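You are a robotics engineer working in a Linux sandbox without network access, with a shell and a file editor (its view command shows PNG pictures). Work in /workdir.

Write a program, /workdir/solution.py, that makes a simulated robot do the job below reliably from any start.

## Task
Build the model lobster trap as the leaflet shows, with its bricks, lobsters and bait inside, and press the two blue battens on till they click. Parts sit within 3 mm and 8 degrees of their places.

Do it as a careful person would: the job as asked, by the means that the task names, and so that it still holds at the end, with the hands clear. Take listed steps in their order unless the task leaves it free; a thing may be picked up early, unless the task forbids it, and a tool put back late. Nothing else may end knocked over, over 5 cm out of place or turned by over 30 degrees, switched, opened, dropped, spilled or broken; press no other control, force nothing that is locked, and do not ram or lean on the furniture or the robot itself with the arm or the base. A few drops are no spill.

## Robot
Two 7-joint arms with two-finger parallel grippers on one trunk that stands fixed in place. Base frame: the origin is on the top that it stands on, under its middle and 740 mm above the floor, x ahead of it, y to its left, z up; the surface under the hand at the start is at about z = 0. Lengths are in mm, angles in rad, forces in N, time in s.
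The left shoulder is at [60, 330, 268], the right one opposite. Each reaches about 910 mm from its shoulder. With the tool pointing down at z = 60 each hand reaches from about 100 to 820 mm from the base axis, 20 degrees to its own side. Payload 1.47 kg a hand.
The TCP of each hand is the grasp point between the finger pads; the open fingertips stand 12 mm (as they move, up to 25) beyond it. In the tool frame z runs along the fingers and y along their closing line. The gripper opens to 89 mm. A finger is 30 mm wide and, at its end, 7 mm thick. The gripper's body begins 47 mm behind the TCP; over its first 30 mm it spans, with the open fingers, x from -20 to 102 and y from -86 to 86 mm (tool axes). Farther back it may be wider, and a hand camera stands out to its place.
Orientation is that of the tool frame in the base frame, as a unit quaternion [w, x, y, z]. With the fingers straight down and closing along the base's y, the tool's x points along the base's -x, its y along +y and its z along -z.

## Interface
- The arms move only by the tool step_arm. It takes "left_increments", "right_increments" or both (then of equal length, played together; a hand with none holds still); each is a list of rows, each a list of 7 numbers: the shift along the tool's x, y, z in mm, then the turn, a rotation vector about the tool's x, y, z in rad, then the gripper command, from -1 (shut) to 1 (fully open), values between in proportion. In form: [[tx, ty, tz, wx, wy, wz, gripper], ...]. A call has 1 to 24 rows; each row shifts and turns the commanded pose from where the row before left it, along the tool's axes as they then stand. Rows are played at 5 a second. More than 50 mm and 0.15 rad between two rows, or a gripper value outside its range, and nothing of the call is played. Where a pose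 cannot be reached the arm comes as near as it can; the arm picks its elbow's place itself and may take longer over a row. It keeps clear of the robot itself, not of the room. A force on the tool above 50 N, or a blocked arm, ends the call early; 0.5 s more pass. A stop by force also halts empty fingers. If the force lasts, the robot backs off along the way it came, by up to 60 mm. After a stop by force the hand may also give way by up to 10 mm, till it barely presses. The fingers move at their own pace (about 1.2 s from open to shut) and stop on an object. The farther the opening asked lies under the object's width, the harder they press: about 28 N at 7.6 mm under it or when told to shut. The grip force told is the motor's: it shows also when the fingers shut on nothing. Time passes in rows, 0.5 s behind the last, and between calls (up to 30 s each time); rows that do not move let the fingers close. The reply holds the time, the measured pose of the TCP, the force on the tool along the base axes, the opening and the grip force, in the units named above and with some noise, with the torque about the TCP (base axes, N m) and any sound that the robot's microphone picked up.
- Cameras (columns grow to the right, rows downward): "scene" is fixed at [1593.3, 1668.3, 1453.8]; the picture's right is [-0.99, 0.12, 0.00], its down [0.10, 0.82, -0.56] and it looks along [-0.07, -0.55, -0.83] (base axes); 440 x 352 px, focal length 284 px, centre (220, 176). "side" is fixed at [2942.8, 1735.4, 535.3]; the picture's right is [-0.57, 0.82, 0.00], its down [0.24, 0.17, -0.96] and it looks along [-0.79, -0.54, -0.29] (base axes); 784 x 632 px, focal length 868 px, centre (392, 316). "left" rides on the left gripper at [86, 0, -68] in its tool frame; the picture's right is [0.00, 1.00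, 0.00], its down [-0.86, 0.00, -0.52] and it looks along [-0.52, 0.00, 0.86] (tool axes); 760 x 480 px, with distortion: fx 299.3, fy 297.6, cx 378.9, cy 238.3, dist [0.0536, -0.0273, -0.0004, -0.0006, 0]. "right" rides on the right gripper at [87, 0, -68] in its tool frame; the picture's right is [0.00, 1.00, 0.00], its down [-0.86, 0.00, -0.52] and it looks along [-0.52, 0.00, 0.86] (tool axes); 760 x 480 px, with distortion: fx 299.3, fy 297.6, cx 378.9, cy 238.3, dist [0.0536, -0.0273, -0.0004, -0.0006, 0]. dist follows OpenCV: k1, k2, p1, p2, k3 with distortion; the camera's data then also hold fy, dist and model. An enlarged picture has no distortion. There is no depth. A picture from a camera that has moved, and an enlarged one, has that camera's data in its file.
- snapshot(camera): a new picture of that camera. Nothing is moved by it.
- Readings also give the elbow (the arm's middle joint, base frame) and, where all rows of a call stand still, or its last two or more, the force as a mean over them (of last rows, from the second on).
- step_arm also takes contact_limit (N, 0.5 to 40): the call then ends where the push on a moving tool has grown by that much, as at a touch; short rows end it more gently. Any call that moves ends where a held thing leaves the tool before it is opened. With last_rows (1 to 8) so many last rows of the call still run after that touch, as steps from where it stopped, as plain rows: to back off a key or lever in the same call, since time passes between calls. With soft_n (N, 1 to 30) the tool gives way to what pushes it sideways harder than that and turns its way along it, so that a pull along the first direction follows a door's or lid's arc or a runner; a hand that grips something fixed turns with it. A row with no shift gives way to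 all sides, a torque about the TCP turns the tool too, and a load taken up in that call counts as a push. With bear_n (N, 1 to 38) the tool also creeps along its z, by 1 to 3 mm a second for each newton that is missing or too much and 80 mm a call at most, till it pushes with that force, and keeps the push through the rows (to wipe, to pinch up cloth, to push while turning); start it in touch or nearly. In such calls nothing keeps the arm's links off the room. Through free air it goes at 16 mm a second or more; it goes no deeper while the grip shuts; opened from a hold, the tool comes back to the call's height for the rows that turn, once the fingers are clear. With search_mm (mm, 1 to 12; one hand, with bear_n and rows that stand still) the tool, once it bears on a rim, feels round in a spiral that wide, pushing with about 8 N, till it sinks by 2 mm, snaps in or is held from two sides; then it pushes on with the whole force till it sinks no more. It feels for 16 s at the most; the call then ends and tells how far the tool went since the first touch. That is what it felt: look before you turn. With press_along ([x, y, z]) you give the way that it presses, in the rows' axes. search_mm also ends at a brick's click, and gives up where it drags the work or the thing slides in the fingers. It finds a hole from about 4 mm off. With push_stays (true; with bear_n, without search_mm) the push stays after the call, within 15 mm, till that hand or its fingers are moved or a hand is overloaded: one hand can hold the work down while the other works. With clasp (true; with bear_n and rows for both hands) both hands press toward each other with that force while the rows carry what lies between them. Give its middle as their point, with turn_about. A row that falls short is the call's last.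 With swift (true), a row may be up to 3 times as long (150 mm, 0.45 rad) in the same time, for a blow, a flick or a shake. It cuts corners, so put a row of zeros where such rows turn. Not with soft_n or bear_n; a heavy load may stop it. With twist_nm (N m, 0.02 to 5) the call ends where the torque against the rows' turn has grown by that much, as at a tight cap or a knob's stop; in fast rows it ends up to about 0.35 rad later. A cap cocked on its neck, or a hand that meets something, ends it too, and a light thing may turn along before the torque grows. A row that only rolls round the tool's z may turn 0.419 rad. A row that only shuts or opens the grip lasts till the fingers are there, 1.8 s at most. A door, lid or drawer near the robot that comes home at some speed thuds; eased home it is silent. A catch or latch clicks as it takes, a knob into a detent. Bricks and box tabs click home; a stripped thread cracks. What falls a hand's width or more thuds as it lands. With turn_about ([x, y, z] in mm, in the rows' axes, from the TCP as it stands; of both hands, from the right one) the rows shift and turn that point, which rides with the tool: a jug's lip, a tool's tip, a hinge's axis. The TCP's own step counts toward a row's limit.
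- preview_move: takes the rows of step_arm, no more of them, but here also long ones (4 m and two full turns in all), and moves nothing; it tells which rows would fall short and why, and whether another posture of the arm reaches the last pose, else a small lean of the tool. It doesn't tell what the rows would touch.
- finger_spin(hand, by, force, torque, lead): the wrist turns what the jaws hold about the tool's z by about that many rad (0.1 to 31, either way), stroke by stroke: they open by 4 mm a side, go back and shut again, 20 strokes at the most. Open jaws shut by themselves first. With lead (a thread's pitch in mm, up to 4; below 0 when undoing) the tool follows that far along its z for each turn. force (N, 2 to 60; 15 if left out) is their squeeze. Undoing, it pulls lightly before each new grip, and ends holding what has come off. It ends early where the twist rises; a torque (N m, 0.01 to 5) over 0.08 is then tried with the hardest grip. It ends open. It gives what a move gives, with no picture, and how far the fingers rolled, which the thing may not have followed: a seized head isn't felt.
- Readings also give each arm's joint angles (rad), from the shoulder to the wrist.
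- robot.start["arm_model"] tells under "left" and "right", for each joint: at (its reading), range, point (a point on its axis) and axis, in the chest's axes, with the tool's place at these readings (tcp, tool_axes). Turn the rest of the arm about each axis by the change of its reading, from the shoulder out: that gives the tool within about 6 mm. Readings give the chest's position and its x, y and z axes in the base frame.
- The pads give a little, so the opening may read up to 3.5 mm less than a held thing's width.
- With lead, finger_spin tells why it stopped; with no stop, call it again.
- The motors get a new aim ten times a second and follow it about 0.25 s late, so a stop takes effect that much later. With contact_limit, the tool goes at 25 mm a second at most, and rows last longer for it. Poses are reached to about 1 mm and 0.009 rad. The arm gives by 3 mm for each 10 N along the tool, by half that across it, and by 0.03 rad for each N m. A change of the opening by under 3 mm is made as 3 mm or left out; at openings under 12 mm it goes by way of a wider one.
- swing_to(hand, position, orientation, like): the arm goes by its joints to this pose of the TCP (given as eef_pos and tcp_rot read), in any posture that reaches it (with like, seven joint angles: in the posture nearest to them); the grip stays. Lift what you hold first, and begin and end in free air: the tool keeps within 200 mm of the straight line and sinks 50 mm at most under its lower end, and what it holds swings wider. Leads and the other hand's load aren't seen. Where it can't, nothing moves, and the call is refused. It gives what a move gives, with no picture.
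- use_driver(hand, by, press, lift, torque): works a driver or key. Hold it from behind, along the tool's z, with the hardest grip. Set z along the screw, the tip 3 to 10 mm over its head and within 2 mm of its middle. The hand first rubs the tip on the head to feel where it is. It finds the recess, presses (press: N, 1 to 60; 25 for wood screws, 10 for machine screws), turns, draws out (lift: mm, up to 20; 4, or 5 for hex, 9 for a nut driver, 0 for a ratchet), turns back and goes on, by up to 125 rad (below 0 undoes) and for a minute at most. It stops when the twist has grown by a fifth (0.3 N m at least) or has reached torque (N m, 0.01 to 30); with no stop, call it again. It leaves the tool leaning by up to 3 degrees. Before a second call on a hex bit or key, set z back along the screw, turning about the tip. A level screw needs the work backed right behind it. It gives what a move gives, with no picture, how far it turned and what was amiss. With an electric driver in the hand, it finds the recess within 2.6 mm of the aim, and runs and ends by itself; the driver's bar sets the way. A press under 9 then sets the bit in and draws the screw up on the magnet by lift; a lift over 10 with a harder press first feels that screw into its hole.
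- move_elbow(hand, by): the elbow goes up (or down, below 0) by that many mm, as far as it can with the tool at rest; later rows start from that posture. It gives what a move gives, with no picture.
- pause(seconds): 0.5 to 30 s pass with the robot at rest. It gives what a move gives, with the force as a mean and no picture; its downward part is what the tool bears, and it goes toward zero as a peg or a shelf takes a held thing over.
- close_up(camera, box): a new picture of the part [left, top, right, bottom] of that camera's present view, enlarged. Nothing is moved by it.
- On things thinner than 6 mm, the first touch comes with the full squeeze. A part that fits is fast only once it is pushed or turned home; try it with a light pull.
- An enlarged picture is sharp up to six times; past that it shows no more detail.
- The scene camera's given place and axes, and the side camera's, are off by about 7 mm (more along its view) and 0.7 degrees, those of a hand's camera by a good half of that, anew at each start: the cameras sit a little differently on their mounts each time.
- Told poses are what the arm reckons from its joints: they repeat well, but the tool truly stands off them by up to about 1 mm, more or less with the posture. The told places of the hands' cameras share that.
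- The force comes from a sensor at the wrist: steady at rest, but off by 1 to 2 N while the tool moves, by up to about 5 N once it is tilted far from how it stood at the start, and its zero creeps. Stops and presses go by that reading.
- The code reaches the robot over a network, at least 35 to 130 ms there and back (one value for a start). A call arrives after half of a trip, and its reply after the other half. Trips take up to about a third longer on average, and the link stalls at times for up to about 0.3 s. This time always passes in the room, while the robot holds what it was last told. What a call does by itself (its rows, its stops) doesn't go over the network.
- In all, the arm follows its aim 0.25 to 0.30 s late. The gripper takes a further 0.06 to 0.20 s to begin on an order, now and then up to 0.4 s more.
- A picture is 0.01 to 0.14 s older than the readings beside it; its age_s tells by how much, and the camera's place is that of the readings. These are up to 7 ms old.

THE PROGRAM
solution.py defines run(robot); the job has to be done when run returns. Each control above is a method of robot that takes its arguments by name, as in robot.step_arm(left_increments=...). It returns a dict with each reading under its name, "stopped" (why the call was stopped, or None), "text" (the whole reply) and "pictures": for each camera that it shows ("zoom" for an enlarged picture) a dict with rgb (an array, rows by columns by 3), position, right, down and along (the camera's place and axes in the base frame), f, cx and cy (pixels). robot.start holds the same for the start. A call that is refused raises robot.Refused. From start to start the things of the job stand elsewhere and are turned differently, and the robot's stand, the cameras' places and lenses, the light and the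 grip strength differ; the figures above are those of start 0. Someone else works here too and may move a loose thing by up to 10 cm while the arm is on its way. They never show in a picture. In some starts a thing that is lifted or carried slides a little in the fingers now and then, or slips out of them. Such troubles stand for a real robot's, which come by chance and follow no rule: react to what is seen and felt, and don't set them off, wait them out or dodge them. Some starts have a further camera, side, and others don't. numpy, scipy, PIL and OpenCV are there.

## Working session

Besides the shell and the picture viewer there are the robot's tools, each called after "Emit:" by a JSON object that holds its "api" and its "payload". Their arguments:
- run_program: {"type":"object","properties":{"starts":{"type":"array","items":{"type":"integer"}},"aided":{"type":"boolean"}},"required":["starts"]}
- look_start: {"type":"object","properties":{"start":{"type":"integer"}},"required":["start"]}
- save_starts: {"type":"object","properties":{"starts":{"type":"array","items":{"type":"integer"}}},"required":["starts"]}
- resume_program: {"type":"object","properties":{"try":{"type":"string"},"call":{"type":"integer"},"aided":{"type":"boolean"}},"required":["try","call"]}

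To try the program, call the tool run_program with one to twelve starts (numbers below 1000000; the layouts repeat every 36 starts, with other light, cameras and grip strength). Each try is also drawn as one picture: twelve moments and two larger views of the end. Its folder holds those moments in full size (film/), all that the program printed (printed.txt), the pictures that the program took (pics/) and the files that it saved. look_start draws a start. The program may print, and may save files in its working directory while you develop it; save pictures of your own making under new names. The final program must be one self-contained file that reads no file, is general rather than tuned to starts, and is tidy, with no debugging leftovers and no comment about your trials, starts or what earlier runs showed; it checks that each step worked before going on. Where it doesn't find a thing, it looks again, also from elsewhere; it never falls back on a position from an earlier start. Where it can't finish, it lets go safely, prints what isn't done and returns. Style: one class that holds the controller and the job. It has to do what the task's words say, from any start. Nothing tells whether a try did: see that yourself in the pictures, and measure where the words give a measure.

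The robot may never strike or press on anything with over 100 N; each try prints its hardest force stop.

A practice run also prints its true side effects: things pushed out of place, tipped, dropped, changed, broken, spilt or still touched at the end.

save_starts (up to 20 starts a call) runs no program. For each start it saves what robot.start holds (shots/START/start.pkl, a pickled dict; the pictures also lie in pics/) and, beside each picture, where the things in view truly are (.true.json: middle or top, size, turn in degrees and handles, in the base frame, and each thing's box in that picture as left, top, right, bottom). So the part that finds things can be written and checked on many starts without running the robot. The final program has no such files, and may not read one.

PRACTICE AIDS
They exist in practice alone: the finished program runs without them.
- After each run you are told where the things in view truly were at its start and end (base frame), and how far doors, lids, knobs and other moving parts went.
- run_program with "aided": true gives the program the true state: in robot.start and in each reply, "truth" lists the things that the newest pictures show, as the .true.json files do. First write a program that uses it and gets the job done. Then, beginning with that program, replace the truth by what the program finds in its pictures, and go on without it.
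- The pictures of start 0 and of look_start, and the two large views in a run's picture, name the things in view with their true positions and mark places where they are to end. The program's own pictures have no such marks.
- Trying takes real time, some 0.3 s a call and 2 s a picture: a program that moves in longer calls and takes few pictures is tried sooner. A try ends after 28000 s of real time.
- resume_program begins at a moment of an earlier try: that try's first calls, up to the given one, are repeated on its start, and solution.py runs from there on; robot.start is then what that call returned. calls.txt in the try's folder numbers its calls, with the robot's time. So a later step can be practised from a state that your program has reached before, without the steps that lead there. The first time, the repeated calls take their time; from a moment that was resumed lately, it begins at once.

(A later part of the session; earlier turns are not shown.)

```bash
cd /workdir && ls && wc -l src/*.py
```

```text
__pycache__
build.py
colstat.py
dev.py
grid.py
meas_floor.py
meas_parts.py
measure.py
mont.py
old_geom.py
pics
rp.py
runs
shots
solution.py
src
src_012
start0
sub.py
t1.py
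t10.py
t11.py
t2.py
t3.py
t4.py
t5.py
t6.py
t7.py
t8.py
t9.py
t_arm.py
t_fall.py
t_plan.py
t_stock.py
t_survey.py
truthsum.py
truthsum2.py
v
xlib.py
   186 src/a_geom.py
   126 src/b_parts.py
   155 src/c_arm.py
   567 src/d_sight.py
   142 src/e_plan.py
   825 src/f_job.py
    81 src/z_dev.py
  2082 total
```

```bash
cd /workdir && cat src/a_geom.py src/b_parts.py
```

```text
from functools import lru_cache
from itertools import islice
from types import SimpleNamespace as Record

import cv2
import numpy as np
from scipy.optimize import least_squares
from scipy.spatial import ConvexHull
from scipy.spatial.transform import Rotation

X, Y, Z = np.eye(3)
WOOD = ("wood", "shaded wood")


# ---------------------------------------------------------------- rigid poses (4 x 4, mm)

def turn(vector):
    return cv2.Rodrigues(np.asarray(vector, float))[0]


def turn_vector(matrix):
    return Rotation.from_matrix(matrix).as_rotvec()


def pose(position=(0, 0, 0), axes=None, yaw=0.0):
    result = np.eye(4)
    result[:3, :3] = turn(Z * yaw) @ (np.eye(3) if axes is None else axes)
    result[:3, 3] = position
    return result


def invert(p):
    return pose(-p[:3, :3].T @ p[:3, 3], p[:3, :3].T)


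def shifted(p, by):
    return pose(p[:3, 3] + by, p[:3, :3])


def apply(p, points):
    return np.asarray(points, float) @ p[:3, :3].T + p[:3, 3]


def twisted(p, twist):
    """The pose moved by a shift and a turn, both in its own axes."""
    return p @ pose(twist[:3], turn(twist[3:]))


def twist_between(a, b):
    step = invert(a) @ b
    return np.r_[step[:3, 3], turn_vector(step[:3, :3])]


def upright(axes):
    """The nearest true rotation."""
    left, _, right = np.linalg.svd(np.asarray(axes, float))
    return left @ right


def unit(v):
    return v / np.maximum(np.linalg.norm(v, axis=-1, keepdims=True), 1e-9)


# ---------------------------------------------------------------- shapes made of convex solids

def solid(corners, spacing=2.5):
    """A convex solid with points along its edges.

    An edge point is a row: place, tangent, the two face normals, whether the edge is sharp (smooth ones show only
    as outlines) and how far it lies sunk under its face.
    """
    hull = ConvexHull(corners)
    normals = hull.equations[:, :3]
    rows = []
    for i, (face, neighbours) in enumerate(zip(hull.simplices, hull.neighbors)):
        for k, j in enumerate(neighbours):
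            bend = normals[i] @ normals[j]
            if j > i and bend < 0.9999:
                a, b = hull.points[np.delete(face, k)]
                length = np.linalg.norm(b - a)
                count = max(1, int(round(length / spacing)))
                rows += [np.r_[a + (b - a) * (n + 0.5) / count, (b - a) / length, normals[i], normals[j],
                               bend < 0.75, 0] for n in range(count)]
    planes = hull.equations[np.unique(hull.equations.round(4), axis=0, return_index=True)[1]]
    return Record(corners=hull.points[hull.vertices], planes=planes, edges=np.array(rows))


def box(x, y, z, spacing=2.5):
    return solid([(a, b, c) for a in x for b in y for c in z], spacing)


def circle(radius, count):
    angles = np.arange(count) * 2 * np.pi / count
    return radius * np.c_[np.cos(angles), np.sin(angles), np.zeros(count)]


def lathe(x, y, profile, count=20):
    return solid(np.vstack([circle(radius, count) + (x, y, z) for radius, z in profile]))


def ring(x, y, z, radius, facing=1, sunk=1.0):
    """Edge points of a hole's rim, which lies sunk under the face at z."""
    out = circle(1.0, 16)
    normal = np.tile(Z * facing, (16, 1))
    return np.c_[out * radius + (x, y, z - facing * sunk), np.cross(Z, out), normal, normal, np.ones(16),
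                 np.full(16, sunk)]


def blob(middle, radii, yaw=0.0):
    """An ellipsoid with a flat top and bottom."""
    corners = np.vstack([circle(np.sqrt(1 - h * h), 12) + (0, 0, h / 0.85) for h in (-0.85, -0.45, 0, 0.45, 0.85)])
    return solid(apply(pose(middle, yaw=yaw), corners * radii), 2.0)


def shape(solids, rings=(), colours=WOOD):
    corners = np.vstack([s.corners for s in solids])
    size = np.ptp(corners, axis=0)
    inner = [s.corners.mean(0) + (s.corners - s.corners.mean(0)) * share for s in solids for share in (0.3, 0.6)]
    return Record(solids=solids, corners=corners, edges=np.vstack([s.edges for s in solids] + list(rings)),
                  colours=colours, hue=colours[:1], inner=thinned(np.vstack(inner), 150), middle=corners.min(0) + size / 2,
                  radius=np.linalg.norm(size) / 2)


def joined(bodies):
    """One shape from several, given as (shape, pose)."""
    def moved(rows, where):
        return np.c_[apply(where, rows[:, :3]), (rows[:, 3:12].reshape(-1, 3) @ where[:3, :3].T).reshape(-1, 9),
                     rows[:, 12:]]

    solids = [Record(corners=apply(where, s.corners), planes=s.planes @ invert(where), edges=np.zeros((0, 14)))
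              for form, where in bodies for s in form.solids]
    return shape(solids, [moved(form.edges, where) for form, where in bodies])


def thinned(rows, most):
    return rows if len(rows) <= most else rows[np.linspace(0, len(rows) - 1, most).astype(int)]


def surface(solids, spacing):
    """Points spread over the faces of solids."""
    points = []
    for part in solids:
        for a, b, c in part.corners[ConvexHull(part.corners).simplices]:
            count = int(max(np.linalg.norm(u - v) for u, v in ((a, b), (b, c), (c, a))) / spacing) + 1
            i, j = np.triu_indices(count + 1)
            points.append(a + np.outer(i / count, b - a) + np.outer(1 - j / count, c - a))
    points = np.vstack([part.corners for part in solids] + points)
    return points[np.unique(np.floor(points / spacing), axis=0, return_index=True)[1]]


def depth_in(solids, points):
    """How far each point lies inside the solids (below 0: outside)."""
    return -np.min([(points @ part.planes[:, :3].T + part.planes[:, 3]).max(1) for part in solids], axis=0)


def span(middle, width):
    return middle - width / 2, middle + width / 2


# ---------------------------------------------------------------- height maps

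def relief(bodies, middle, half, step, growth):
    """The height of the table and of bodies (shape, pose) round a point; the bodies are widened by growth."""
    corner, count = np.asarray(middle[:2], float) - half, int(2 * half / step) + 1
    heights = np.zeros((count, count))
    for form, where in bodies:
        for part in form.solids:
            corners = apply(where, part.corners)
            low = np.clip(np.ceil((corners[:, :2].min(0) - growth - corner) / step), 0, count).astype(int)
            high = np.clip(np.floor((corners[:, :2].max(0) + growth - corner) / step) + 1, 0, count).astype(int)
            if (high > low).all():
                normals = part.planes[:, :3] @ where[:3, :3].T
                level = normals @ where[:3, 3] - part.planes[:, 3] + growth * np.hypot(normals[:, 0], normals[:, 1])
                x, y = (corner[k] + step * np.arange(low[k], high[k]) for k in (0, 1))
                rise = np.where(np.abs(normals[:, 2]) < 1e-5, 1e-5, normals[:, 2])
                z = (level - x[:, None, None] * normals[:, 0] - y[:, None] * normals[:, 1]) / rise
                top = np.minimum(z[..., rise > 0].min(2), corners[:, 2].max())
                patch = heights[low[0]:high[0], low[1]:high[1]]
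                patch[:] = np.maximum(patch, np.where(top >= z[..., rise < 0].max(2), top, 0))
    return Record(corner=corner, step=step, heights=heights)


def headroom(ground, points):
    """The least height of each set of points above a height map."""
    cells = np.clip(np.rint((points[..., :2] - ground.corner) / ground.step).astype(int), 0, len(ground.heights) - 1)
    return (points[..., 2] - ground.heights[cells[..., 0], cells[..., 1]]).min(-1)


# ---------------------------------------------------------------- the kit (each part's origin lies where it is seated)

SIDES = (-1, 1)
PEGS = (-54, -18, 18, 54)
TRAY_TOP = 18


def floor_shape():
    solids = [box((-129, 129), span(35.5 * n, 31), (0, 5)) for n in range(-2, 3)]
    solids += [box(span(x, 24), (-y, y), (5, 20)) for x, y in ((-115, 90), (0, 72), (115, 90))]
    for x, y, outer, inner, top in ((-57.4, 53, (67.3, 35.6), (57.6, 25.4), 11), (56, 36, (39.8, 22), (27, 9.3), 15)):
        for middle in (-y, y):
            for s in SIDES:
                solids += [box(span(x, outer[0]), (middle + s * inner[1] / 2, middle + s * outer[1] / 2), (5, top)),
                           box((x + s * inner[0] / 2, x + s * outer[0] / 2), span(middle, outer[1]), (5, top))]
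    holes = [(x, s * y) for s in SIDES for x, y in ((-115, 80), (-115, 58), (0, 58), (115, 58), (115, 80))]
    return shape(solids + [lathe(-57.5, 0, [(2, 5), (2, 44), (1, 46)], 8)], [ring(x, y, 20, 3.8) for x, y in holes])


def posts(apart, thickness, height):
    return [part for x in (-apart, apart) for part in (box(span(x, 14), span(0, thickness), (0, height)),
                                                       lathe(x, 0, [(2.2, -12), (3.5, -9.5), (3.5, 0)], 12))]


def frame_shape(rails, pegs, rings):
    return shape(posts(58, 16, 68) + [box((-68, 68), (-8, 8), (68, 82))] + [box((-51, 51), (-2, 2), z) for z in rails]
                 + [lathe(x, 0, [(2.5, 82), (2.5, 96), (1.5, 98)], 12) for x in pegs], rings)


def strip_shape(length, width, height, holes, radius, colours):
    rings = [ring(x, 0, z, radius, facing, 0.7) for x in holes for z, facing in ((height, 1), (0, -1))]
    return shape([box(span(0, length), span(0, width), (0, height))], rings, colours)


def lobster_shape():
    solids = [blob((3.1, 0, 7.8), (17, 10.6, 6.9)), blob((-16.3, 0, 6.1), (6.3, 9.4, 6.4)),
              blob((-22.3, 0, 5.3), (6.3, 8.8, 5.5)), blob((-28.3, 0, 4.5), (6.3, 8.2, 4.7)),
              blob((-35.3, 0, 2.4), (5.6, 11.2, 2.6)), box((-12, 12), (-3.9, 3.9), (-9, 2))]
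    for s in SIDES:
        solids += [blob((17, s * 11.4, 3.8), (8, 2.6, 2.8), s * 0.75), blob((30.4, s * 15.8, 4.8), (11, 6, 4.6), s * -0.22)]
    return shape(solids, colours=("lobster", "brick"))


def buoy_shape():
    profiles = ([(2, -10), (3, -8), (3, 0)], [(7, 0), (7, 12.3)], [(3, 69.5), (3, 80)],
                [(11.8, 12.3), (15, 18), (15, 42), (12.3, 54.5), (4.5, 69.5)])
    return shape([lathe(0, 0, profile) for profile in profiles], colours=("buoy", "paper", "wood"))


def leaflet_shape():
    sheet = solid([(x - back, y, z) for x, z in ((0, 0), (-152, 270)) for y in (-210, 210) for back in (0, 3)], 6)
    return shape([sheet, box((-193, 0), (-210, 210), (0, 2), 6)], colours=("paper",))


def half_turns(form, axes):
    """The moves that map a shape onto itself: none, and half turns about axes through its middle."""
    return [pose()] + [pose(form.middle) @ pose(axes=turn(axis * np.pi)) @ pose(-form.middle) for axis in axes]


def lying(form, turns, supports=(0, TRAY_TOP)):
    """The poses of a shape that is turned so and lies on the table or a tray."""
    return [pose(Z * (z - (form.corners @ turn(vector)[2]).min()), turn(vector)) for vector in turns for z in supports]


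def grip(axis, width, face, slides, target=None):
    """A way to pinch a part: the closing axis, the width there, the box that the pinched faces span, the shifts of
    the fingers that may be tried, and the point that they are best centred on."""
    ticks = [np.linspace(low, high, int((high - low) / 1.5) + 1) for low, high in face]
    points = np.stack(np.meshgrid(*ticks), -1).reshape(-1, 3)
    return Record(axis=axis, width=width, points=points, slides=slides, target=points.mean(0) if target is None else target)


def kind(name, form, seats=(), flips=(), usual=(), rests=(), grips=(), entry=0.0, round_=False):
    """A sort of thing: its seats in the trap, the axes of its like turns, how it usually lies, the turns in which it
    can be laid on the table, its grips, and the height over its seat at which it starts to engage."""
    return Record(name=name, shape=form, seats=list(seats), flips=half_turns(form, flips), usual=list(usual),
                  rests=lying(form, rests, [0]), grips=grips, entry=entry, round=round_)


def make_kinds():
    level, side, end = Z * 0, X * np.pi / 2, Y * np.pi / 2
    slotted, across, middle = [pose(Z * TRAY_TOP)], np.pi / 2, (0, 0)
    near, far = (0, -5, 5, -10, 10), (0, -8, 8, -16, 16, -28, 28, -42, 42)
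    tray = shape([box((-164.5, 164.5), (-134.5, 134.5), (0, TRAY_TOP), 5)], colours=("tray",))
    bead = shape([lathe(0, 0, [(8, 0), (12, 4), (12, 20), (6, 28)], 24)],
                 [ring(0, 0, 28, 2.7, 1, 0.7), ring(0, 0, 0, 2.7, -1, 0.7)], ("bead", "brick"))
    brick = shape([box((-28, 28), (-12, 12), (0, 18))], colours=("brick", "lobster"))
    panel = shape(posts(115, 11, 80) + [box((-108, 108), (-2.5, 2.5), (z, z + 16)) for z in (4, 34, 64)])
    end_frame, net_frame = frame_shape([(6, 22), (37, 53)], PEGS, []), frame_shape([(0, 4)], [], [ring(0, 0, 82, 3.3)])
    lath = strip_shape(256, 18, 8, (-115, 115), 3.05, WOOD)
    batten = strip_shape(136, 16, 10, PEGS, 2.8, ("batten",))
    lobster, buoy = lobster_shape(), buoy_shape()
    bar = grip(Y, 16, ((-64, 64), middle, (68, 82)), far)

    def edgewise(low, high, length=50, thickness=4):
        return grip(Z, high - low, ((-length, length), span(0, thickness), ((low + high) / 2,) * 2), far)

    return {sort.name: sort for sort in (
        kind("floor", floor_shape(), usual=[pose()]),
        kind("leaflet", leaflet_shape(), usual=[pose()]),
        kind("tray", tray, flips=[Z], usual=[pose()]),
        kind("bead", bead, [pose((-57.5, 0, 5))], [], lying(bead, [level]), [level, end],
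             [grip(Y, 24, ((-3, 3), middle, (4, 20)), near)], 41, True),
        kind("lobster", lobster, [pose((56, s * 36, 15)) for s in SIDES], [], slotted, [level],
             [grip(Y, 21, ((-18, 6), middle, (3, 12)), (0, -2, 2), np.array([-8, 0, 7.5]))], 9),
        kind("brick", brick, [pose((-57.4, s * 53, 5)) for s in SIDES], [X, Y, Z], lying(brick, [level, side]), [level],
             [grip(Y, 24, ((-28, 28), middle, (0, 18)), far[:7]), grip(X, 56, (middle, (-12, 12), (0, 18)), near),
              grip(Z, 18, ((-28, 28), (-12, 12), (9, 9)), far[:7])], 6),
        kind("side panel", panel, [pose((0, s * 80, 20)) for s in SIDES], [Z], slotted, [side],
             [grip(Y, 5, ((-64, 64), middle, (64, 80)), far)] + [edgewise(z, z + 16, 64, 5) for z in (4, 34, 64)], 12),
        kind("end frame", end_frame, [pose((s * 115, 0, 20), yaw=across) for s in SIDES], [Z], slotted, [side],
             [bar, edgewise(6, 22), edgewise(37, 53)], 12),
        kind("net frame", net_frame, [pose((0, 0, 20), yaw=across)], [Z], slotted, [side],
             [bar, edgewise(0, 4), edgewise(68, 82), edgewise(0, 82)], 12),
        kind("lath", lath, [pose((0, y, 102)) for y in PEGS], [X, Y, Z], [pose(Z * 26)], [level],
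             [grip(Y, 18, ((-64, 64), middle, (0, 8)), far), edgewise(0, 8, 64, 18)], 16),
        kind("buoy", buoy, [pose((0, 0, 102))], [], slotted + lying(buoy, [end]), [end],
             [grip(Y, 30, ((-3, 3), middle, (18, 42)), near)], 10, True),
        kind("batten", batten, [pose((s * 115, 0, 112), yaw=across) for s in SIDES], [X, Y, Z], lying(batten, [level]), [level],
             [grip(Y, 16, ((-64, 64), middle, (0, 10)), far), edgewise(0, 10, 64, 16)], 7))}


KINDS = make_kinds()
PARTS = ("bead", "lobster", "brick", "side panel", "end frame", "net frame", "lath", "buoy", "batten")  # the leaflet's order
```

```bash
cd /workdir && cat src/c_arm.py src/e_plan.py
```

```text
# ---------------------------------------------------------------- the gripper (tool axes) and the arm

OPEN = 88.8
CAMERA = pose((86.5, 0, -68), turn(Y * -0.544) @ turn(Z * np.pi / 2))


def tip_depth(gap):
    """How far the fingertips stand beyond the TCP."""
    return np.sqrt(55 ** 2 - (gap / 2 - 9) ** 2) - 30


@lru_cache(maxsize=64)
def finger_solids(gap, opened):
    """The two fingers, with the room they sweep between two openings."""
    inner, outer, low, high = gap / 2, opened / 2, tip_depth(gap), tip_depth(opened)
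    solids = []
    for side in (-1, 1):
        outline = [(x, side * y, z) for y in (inner, outer + 7.5)
                   for x, z in ((-16, high - 45), (16, high - 45), (-16, low - 2.5), (16, low - 2.5), (-13.5, low),
                                (13.5, low))]
        solids += [solid(outline), box((-9, 9), (side * (inner + 7), side * (outer + 14.5)), (high - 45, low - 7.5))]
    return solids


@lru_cache(maxsize=64)
def body_solids(gap):
    half, tip = gap / 2, tip_depth(gap)
    knuckle = min(half + 47, 86)
    solids = [solid([(a * x, b * y, z) for a in (-1, 1) for b in (-1, 1) for x, y, z in ((23, 50, -44), (39, 47, -150))]),
              box((-56, -28), (-20, 20), (-120, -78)), lathe(0, 0, [(42, -185), (42, -150)], 10)]
    for side in (-1, 1):
        solids.append(solid([(x, side * y, z) for x in (-7, 7) for y, z in (
            (half + 14, tip - 38), (knuckle, tip - 64), (knuckle, tip - 82), (45, -90), (half + 8, tip - 50))]))
        solids.append(solid([(x, side * y, z) for x in (-15, 15) for y, z in (
            (half + 2, tip - 44), (half + 19, tip - 39), (half + 22, tip - 52), (32, -58), (9, -50))]))
    return solids


CAMERA_SOLIDS = [solid(apply(CAMERA, box((-14, 14), (-13, 13), (-26, 0)).corners) - X * 7),
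                 solid([(x, y, z + dz) for x, z in ((78, -88), (33, -120)) for y in (-6, 6) for dz in (-6, 6)])]
CAMERA_SHAPE = shape(CAMERA_SOLIDS)


@lru_cache(maxsize=64)
def hand_shape(gap):
    return shape(finger_solids(gap, gap) + body_solids(gap))


@lru_cache(maxsize=64)
def hand_points(gap, opened):
    """Points on the fingers, and points on the rest of the hand."""
    return surface(finger_solids(gap, opened), 3.0), surface(body_solids(opened) + CAMERA_SOLIDS, 9.0)


def arm_of(model, chest):
    """An arm's joints in the base frame, at the readings of its model."""
    return Record(at=np.array(model["at"]), range=np.array(model["range"]), points=apply(chest, model["point"]),
                  axes=unit(np.array(model["axis"]) @ chest[:3, :3].T),
                  tool=chest @ pose(model["tcp"], upright(np.transpose(model["tool_axes"]))))


def arm_state(arm, joints):
    """Tool poses, points on the joints and their axes, for rows of joint angles."""
    moved = np.tile(np.eye(4), (len(joints), 1, 1))
    steps = Rotation.from_rotvec(((joints - arm.at)[..., None] * arm.axes).reshape(-1, 3)).as_matrix()
    steps = steps.reshape(-1, 7, 3, 3)
    points, axes = np.zeros((2, len(joints), 7, 3))
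    for k in range(7):
        points[:, k] = moved[:, :3, :3] @ arm.points[k] + moved[:, :3, 3]
        axes[:, k] = moved[:, :3, :3] @ arm.axes[k]
        moved[:, :3, :3] = moved[:, :3, :3] @ steps[:, k]
        moved[:, :3, 3] = points[:, k] - moved[:, :3, :3] @ arm.points[k]
    return moved @ arm.tool, points, axes


def leeway(arm, joints):
    """How far (rad) rows of joint angles are from the stops and from a stretched elbow."""
    return np.min([(joints - arm.range[:, 0]).min(-1), (arm.range[:, 1] - joints).min(-1), joints[..., 3] - 0.5], axis=0)


def postures(arm, targets):
    """Joint angles with the elbow on top for tool poses, and their leeway (below 0 where out of reach)."""
    offset = targets[:, :3, 3] - 150 * targets[:, :3, 2] - arm.points[1]
    joints = np.tile([0, 0.2, 0, 1.7, 0, 1.3, 0], (len(targets), 1))
    joints[:, 0] = np.arctan2(offset[:, 1], offset[:, 0]) * arm.axes[0, 2]
    free = [0, 1, 3, 4, 5]
    for _ in range(16):
        tools, points, axes = arm_state(arm, joints)
        along = tools[:, None, :3, 2]
        miss = np.c_[(targets - tools)[:, :3, 3] / 300, (targets - tools)[:, :3, 2]]
        slope = np.concatenate([np.cross(axes, tools[:, None, :3, 3] - points) / 300, np.cross(axes, along)], 2)[:, free]
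        step = np.linalg.solve(slope @ slope.transpose(0, 2, 1) + 2e-3 * np.eye(5), slope @ miss[..., None])[..., 0]
        joints[:, free] += step / np.maximum(1, np.abs(step).max(1, keepdims=True) / 0.35)
    tools, _, axes = arm_state(arm, joints)
    joints[:, 6] = np.arctan2((np.cross(tools[:, :3, 0], targets[:, :3, 0]) * axes[:, 6]).sum(1),
                              (tools[:, :3, 0] * targets[:, :3, 0]).sum(1))
    return joints, np.where(np.abs(miss).max(1) < 0.005, leeway(arm, joints), -1)


def follow(arm, joints, path):
    """The joint angles along a path when the joints move as little as they can; None if the arm can't follow."""
    result = []
    for target in path:
        for _ in range(3):
            (tool,), (points,), (axes,) = arm_state(arm, joints[None])
            miss = np.r_[(target - tool)[:3, 3] / 300, turn_vector(target[:3, :3] @ tool[:3, :3].T)]
            slope = np.c_[np.cross(axes, tool[:3, 3] - points) / 300, axes]
            joints = joints + slope @ np.linalg.solve(slope.T @ slope + 2e-4 * np.eye(6), miss)
        if np.abs(miss).max() > 0.01:
            return None
        result.append(joints)
    return np.array(result)


HAND_BALLS = np.array([(0, 0, -165, 55), (0, 0, -105, 62), (0, 45, -62, 45), (0, -45, -62, 45), (87, 0, -80, 26),
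                       (55, 0, -105, 20), (0, 28, -10, 38), (0, -28, -10, 38)], float)


def link_balls(arm, joints):
    """Balls (x, y, z, radius) that cover the links from the shoulder to the wrist, for rows of joint angles."""
    _, points, axes = arm_state(arm, joints)
    lengthwise = axes[:, 4] * ((points[:, 3] - points[:, 4]) * axes[:, 4]).sum(1, keepdims=True)
    chain = [points[:, 1], points[:, 2], points[:, 3], points[:, 4] + 0.8 * lengthwise, points[:, 4], points[:, 6]]
    return np.stack([np.c_[a + (b - a) * (n + 1) / count, np.full(len(a), radius)]
                     for a, b, count, radius in zip(chain, chain[1:], (5, 1, 2, 5, 2), (72, 72, 65, 62, 58))
                     for n in range(count)], 1)


def ball_gap(first, second):
    """The least distance between each row of balls and one set of balls."""
    apart = np.linalg.norm(first[..., None, :3] - second[:, :3], axis=-1)
    return (apart - first[..., None, 3] - second[:, 3]).min((-1, -2))


def glide(start, end, step, winding=0):
    """Poses from start to end in even rows; winding adds whole turns to the roll about the tool's z."""
    axis = np.cross(start[:3, 2], end[:3, 2])
    tilt = unit(axis) * np.arctan2(np.linalg.norm(axis), start[:3, 2] @ end[:3, 2])
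    rest = (turn(tilt) @ start[:3, :3]).T @ end[:3, :3]
    roll = np.arctan2(rest[1, 0], rest[0, 0]) + 2 * np.pi * winding
    way = end[:3, 3] - start[:3, 3]
    count = int(np.ceil(max(np.linalg.norm(way) / step, np.hypot(np.linalg.norm(tilt), roll) / 0.14, 1)))
    return [pose(start[:3, 3] + way * t, turn(tilt * t) @ start[:3, :3] @ turn(Z * roll * t))
            for t in np.arange(1, count + 1) / count]


def looking(point, distance, heading, elevation, raised=0.0):
    """The tool pose whose camera sees a point from that way, by the angle raised above the picture's middle."""
    def ray(slope):
        return np.array([np.cos(heading) * np.cos(slope), np.sin(heading) * np.cos(slope), -np.sin(slope)])

    along, right = ray(elevation + raised), np.array([-np.sin(heading), np.cos(heading), 0])
    return pose(point - distance * ray(elevation), np.c_[right, np.cross(along, right), along]) @ invert(CAMERA)


# ---------------------------------------------------------------- choosing how to hold a part

STEEPEST = np.radians(54)


def slack_opening(width):
    """The least opening that lets a part go."""
    return max(width + 5, 13)


@lru_cache(maxsize=None)
def holds_of(name):
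    """The ways to hold a kind of part, in groups of one orientation: tool axes, TCP places and costs (part's frame)."""
    groups = []
    for way in KINDS[name].grips:
        tip, start = tip_depth(way.width), Y if way.axis[2] else Z
        for angle in np.arange(24) * np.pi / 12:
            for sign in SIDES:
                along = turn(way.axis * angle) @ start
                axes = np.c_[np.cross(sign * way.axis, along), sign * way.axis, along]
                x, _, z = ((way.points - way.target) @ axes).T
                slide, depth = (a.ravel() for a in np.meshgrid(way.slides, np.arange(-4, 20.0)))
                under = (np.abs(x - slide[:, None]) < 15) & (z < depth[:, None] - 0.4) & (z > depth[:, None] - 40)
                cover = under.sum(1) / min(len(x), 150)
                good = (cover > 0.3) & (depth < z[np.abs(x) < 20].max() + 4.5)
                cost = 1.2 * (1 - np.minimum(under.sum(1) / under[good].sum(1).max(initial=1), 1)) + np.abs(slide) / 30
                places = way.target + np.c_[slide, 0 * slide, depth - tip] @ axes.T
                if good.any():
                    groups.append(Record(width=way.width, axes=axes, places=places[good],
                                         costs=(cost + way.width / 100 - 0.004 * depth)[good]))
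    return groups


def like_poses(sort, where):
    """The poses in which a part would look the same."""
    if not sort.round:
        return [where @ flip for flip in sort.flips]
    count = 12 if abs(where[2, 2]) > 0.9 else 2
    return [where @ pose(yaw=np.arctan2(where[2, 1], where[2, 0]) + 2 * np.pi * k / count) for k in range(count)]


def lowest(points, cell):
    """Of the points over each cell of the ground, the lowest."""
    points = points[np.argsort(points[:, 2])]
    return points[np.unique(np.floor(points[:, :2] / cell) @ (1, 1000), return_index=True)[1]]


def grounds_at(bodies, point):
    """Height maps round a point for fingers in a tight spot, for fingers with room, and for the rest of the hand."""
    return [relief(bodies, point, half, step, growth) for half, step, growth in ((120, 1, 1.2), (120, 1, 4.5), (300, 3, 7))]


def hand_room(grounds, width, axes, places):
    """For a hand at these places: whether it is free, and whether there is room to open wider."""
    fingers, rest = (lowest(points @ axes.T, cell) + places[:, None]
                     for points, cell in zip(hand_points(width, slack_opening(width)), (2.0, 6.0)))
    free = (headroom(grounds[0], fingers) > 1.4) & (headroom(grounds[2], rest) > 7)
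    return free, headroom(grounds[1], fingers) > 1.4


def reach_costs(arm, tools):
    """The cost of having an arm at these tool poses and a little above them."""
    raised = tools.copy()
    raised[:, 2, 3] = np.maximum(tools[:, 2, 3] + 60, 200)
    room = postures(arm, np.concatenate([tools, raised]))[1].reshape(2, -1).min(0)
    across = np.maximum(0, -tools[:, 1, 3] * np.sign(arm.points[0, 1])) / 300
    return np.where(room > 0.12, 2 * np.maximum(0, 0.5 - room) + across, np.inf)


def stance(sort, wheres, grounds, arms, shunned, among=None):
    """One end of a transfer, where a part has one of some poses at one place. It holds, for each hand and group of holds,
    each hold's cost at the best of the poses and which pose that is. Shunned are tool poses that have failed."""
    poses, tried = [like for where in wheres for like in like_poses(sort, where)], []
    for g, group in enumerate(holds_of(sort.name)):
        for w, where in enumerate(poses) if among is None or any(g in costs for costs in among.costs.values()) else ():
            axes = where[:3, :3] @ group.axes
            tilt = np.arccos(np.clip(-axes[2, 2], -1, 1))
            if tilt < STEEPEST:
                places = apply(where, group.places)
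                free, roomy = hand_room(grounds, group.width, axes, places)
                if free.any():
                    costs = np.where(free, np.where(roomy, 0, 0.3) + 1.2 * tilt, np.inf)
                    costs += sum(np.linalg.norm(places - tool[:3, 3], axis=1) < 7
                                 for tool in shunned if (axes * tool[:3, :3]).sum() > 2.95)
                    tried.append((g, w, costs, pose(places[np.argmin(costs + group.costs)], axes)))
    result = {hand: {} for hand in arms}
    for hand, arm in arms.items() if tried else ():
        for (g, w, costs, _), extra in zip(tried, reach_costs(arm, np.array([t[3] for t in tried]))):
            best, which = result[hand].get(g, (np.inf, 0))
            result[hand][g] = np.minimum(best, costs + extra), np.where(costs + extra < best, w, which)
    return Record(where=wheres[0], poses=poses, grounds=grounds, costs=result)


@lru_cache(maxsize=None)
def widest_opening(name, g, k):
    """How wide the fingers may open at a hold for the part's own sake; 0 if the hand would run into the part."""
    group, edges = holds_of(name)[g], KINDS[name].shape.edges
    points = apply(invert(pose(group.places[k], group.axes)), thinned(edges[:, :3], 900))
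    least, wide = slack_opening(group.width), min(group.width + 10, OPEN)
    if depth_in(finger_solids(group.width, least), points).max() > 0.5 or \
            depth_in(body_solids(group.width) + CAMERA_SOLIDS, points).max() > -4:
        return 0
    return max(wide, least) if depth_in(finger_solids(wide, wide), points).max() < -2.5 else least


def transfers(sort, take, give, hands):
    """Ways to bring a part from one stance to another in one grip, the best first."""
    groups, ranked = holds_of(sort.name), []
    for hand in hands:
        for g in take.costs[hand].keys() & give.costs[hand].keys():
            costs = groups[g].costs + take.costs[hand][g][0] + give.costs[hand][g][0]
            ranked += [(costs[k], hand, g, k) for k in np.flatnonzero(np.isfinite(costs))]
    for cost, hand, g, k in sorted(ranked):
        if widest_opening(sort.name, g, k):
            group, start = groups[g], take.poses[take.costs[hand][g][1][k]]
            hold = pose(group.places[k], group.axes)
            tool = start @ hold
            roomy = hand_room(take.grounds, group.width, tool[:3, :3], tool[None, :3, 3])[1][0]
            yield Record(cost=cost, hand=hand, hold=hold, width=group.width, flip=invert(take.where) @ start,
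                         tool=tool, goal=give.poses[give.costs[hand][g][1][k]],
                         opening=widest_opening(sort.name, g, k) if roomy else slack_opening(group.width))


def hands_apart(first, second):
    """Whether the hand that ends one transfer in the air is clear of the hand that begins the next one."""
    step, opened = invert(first.goal @ first.hold) @ second.tool, slack_opening(first.width)
    points = np.vstack([thinned(part, 250) for part in hand_points(second.width, second.opening)])
    solids = finger_solids(first.width, opened) + body_solids(opened) + CAMERA_SOLIDS
    return step[2, 2] < 0.4 and depth_in(solids, apply(step, points)).max() < -10


def backed(tool, distance):
    """A tool pose, moved upward along the faces of the fingers."""
    across = tool[:3, 1]
    return shifted(tool, distance * unit(Z - across * across[2]))


def placed(sort, axes, point):
    """The pose of a part that is turned so and has its middle at a point."""
    return pose(point - axes @ sort.shape.middle, axes)
```

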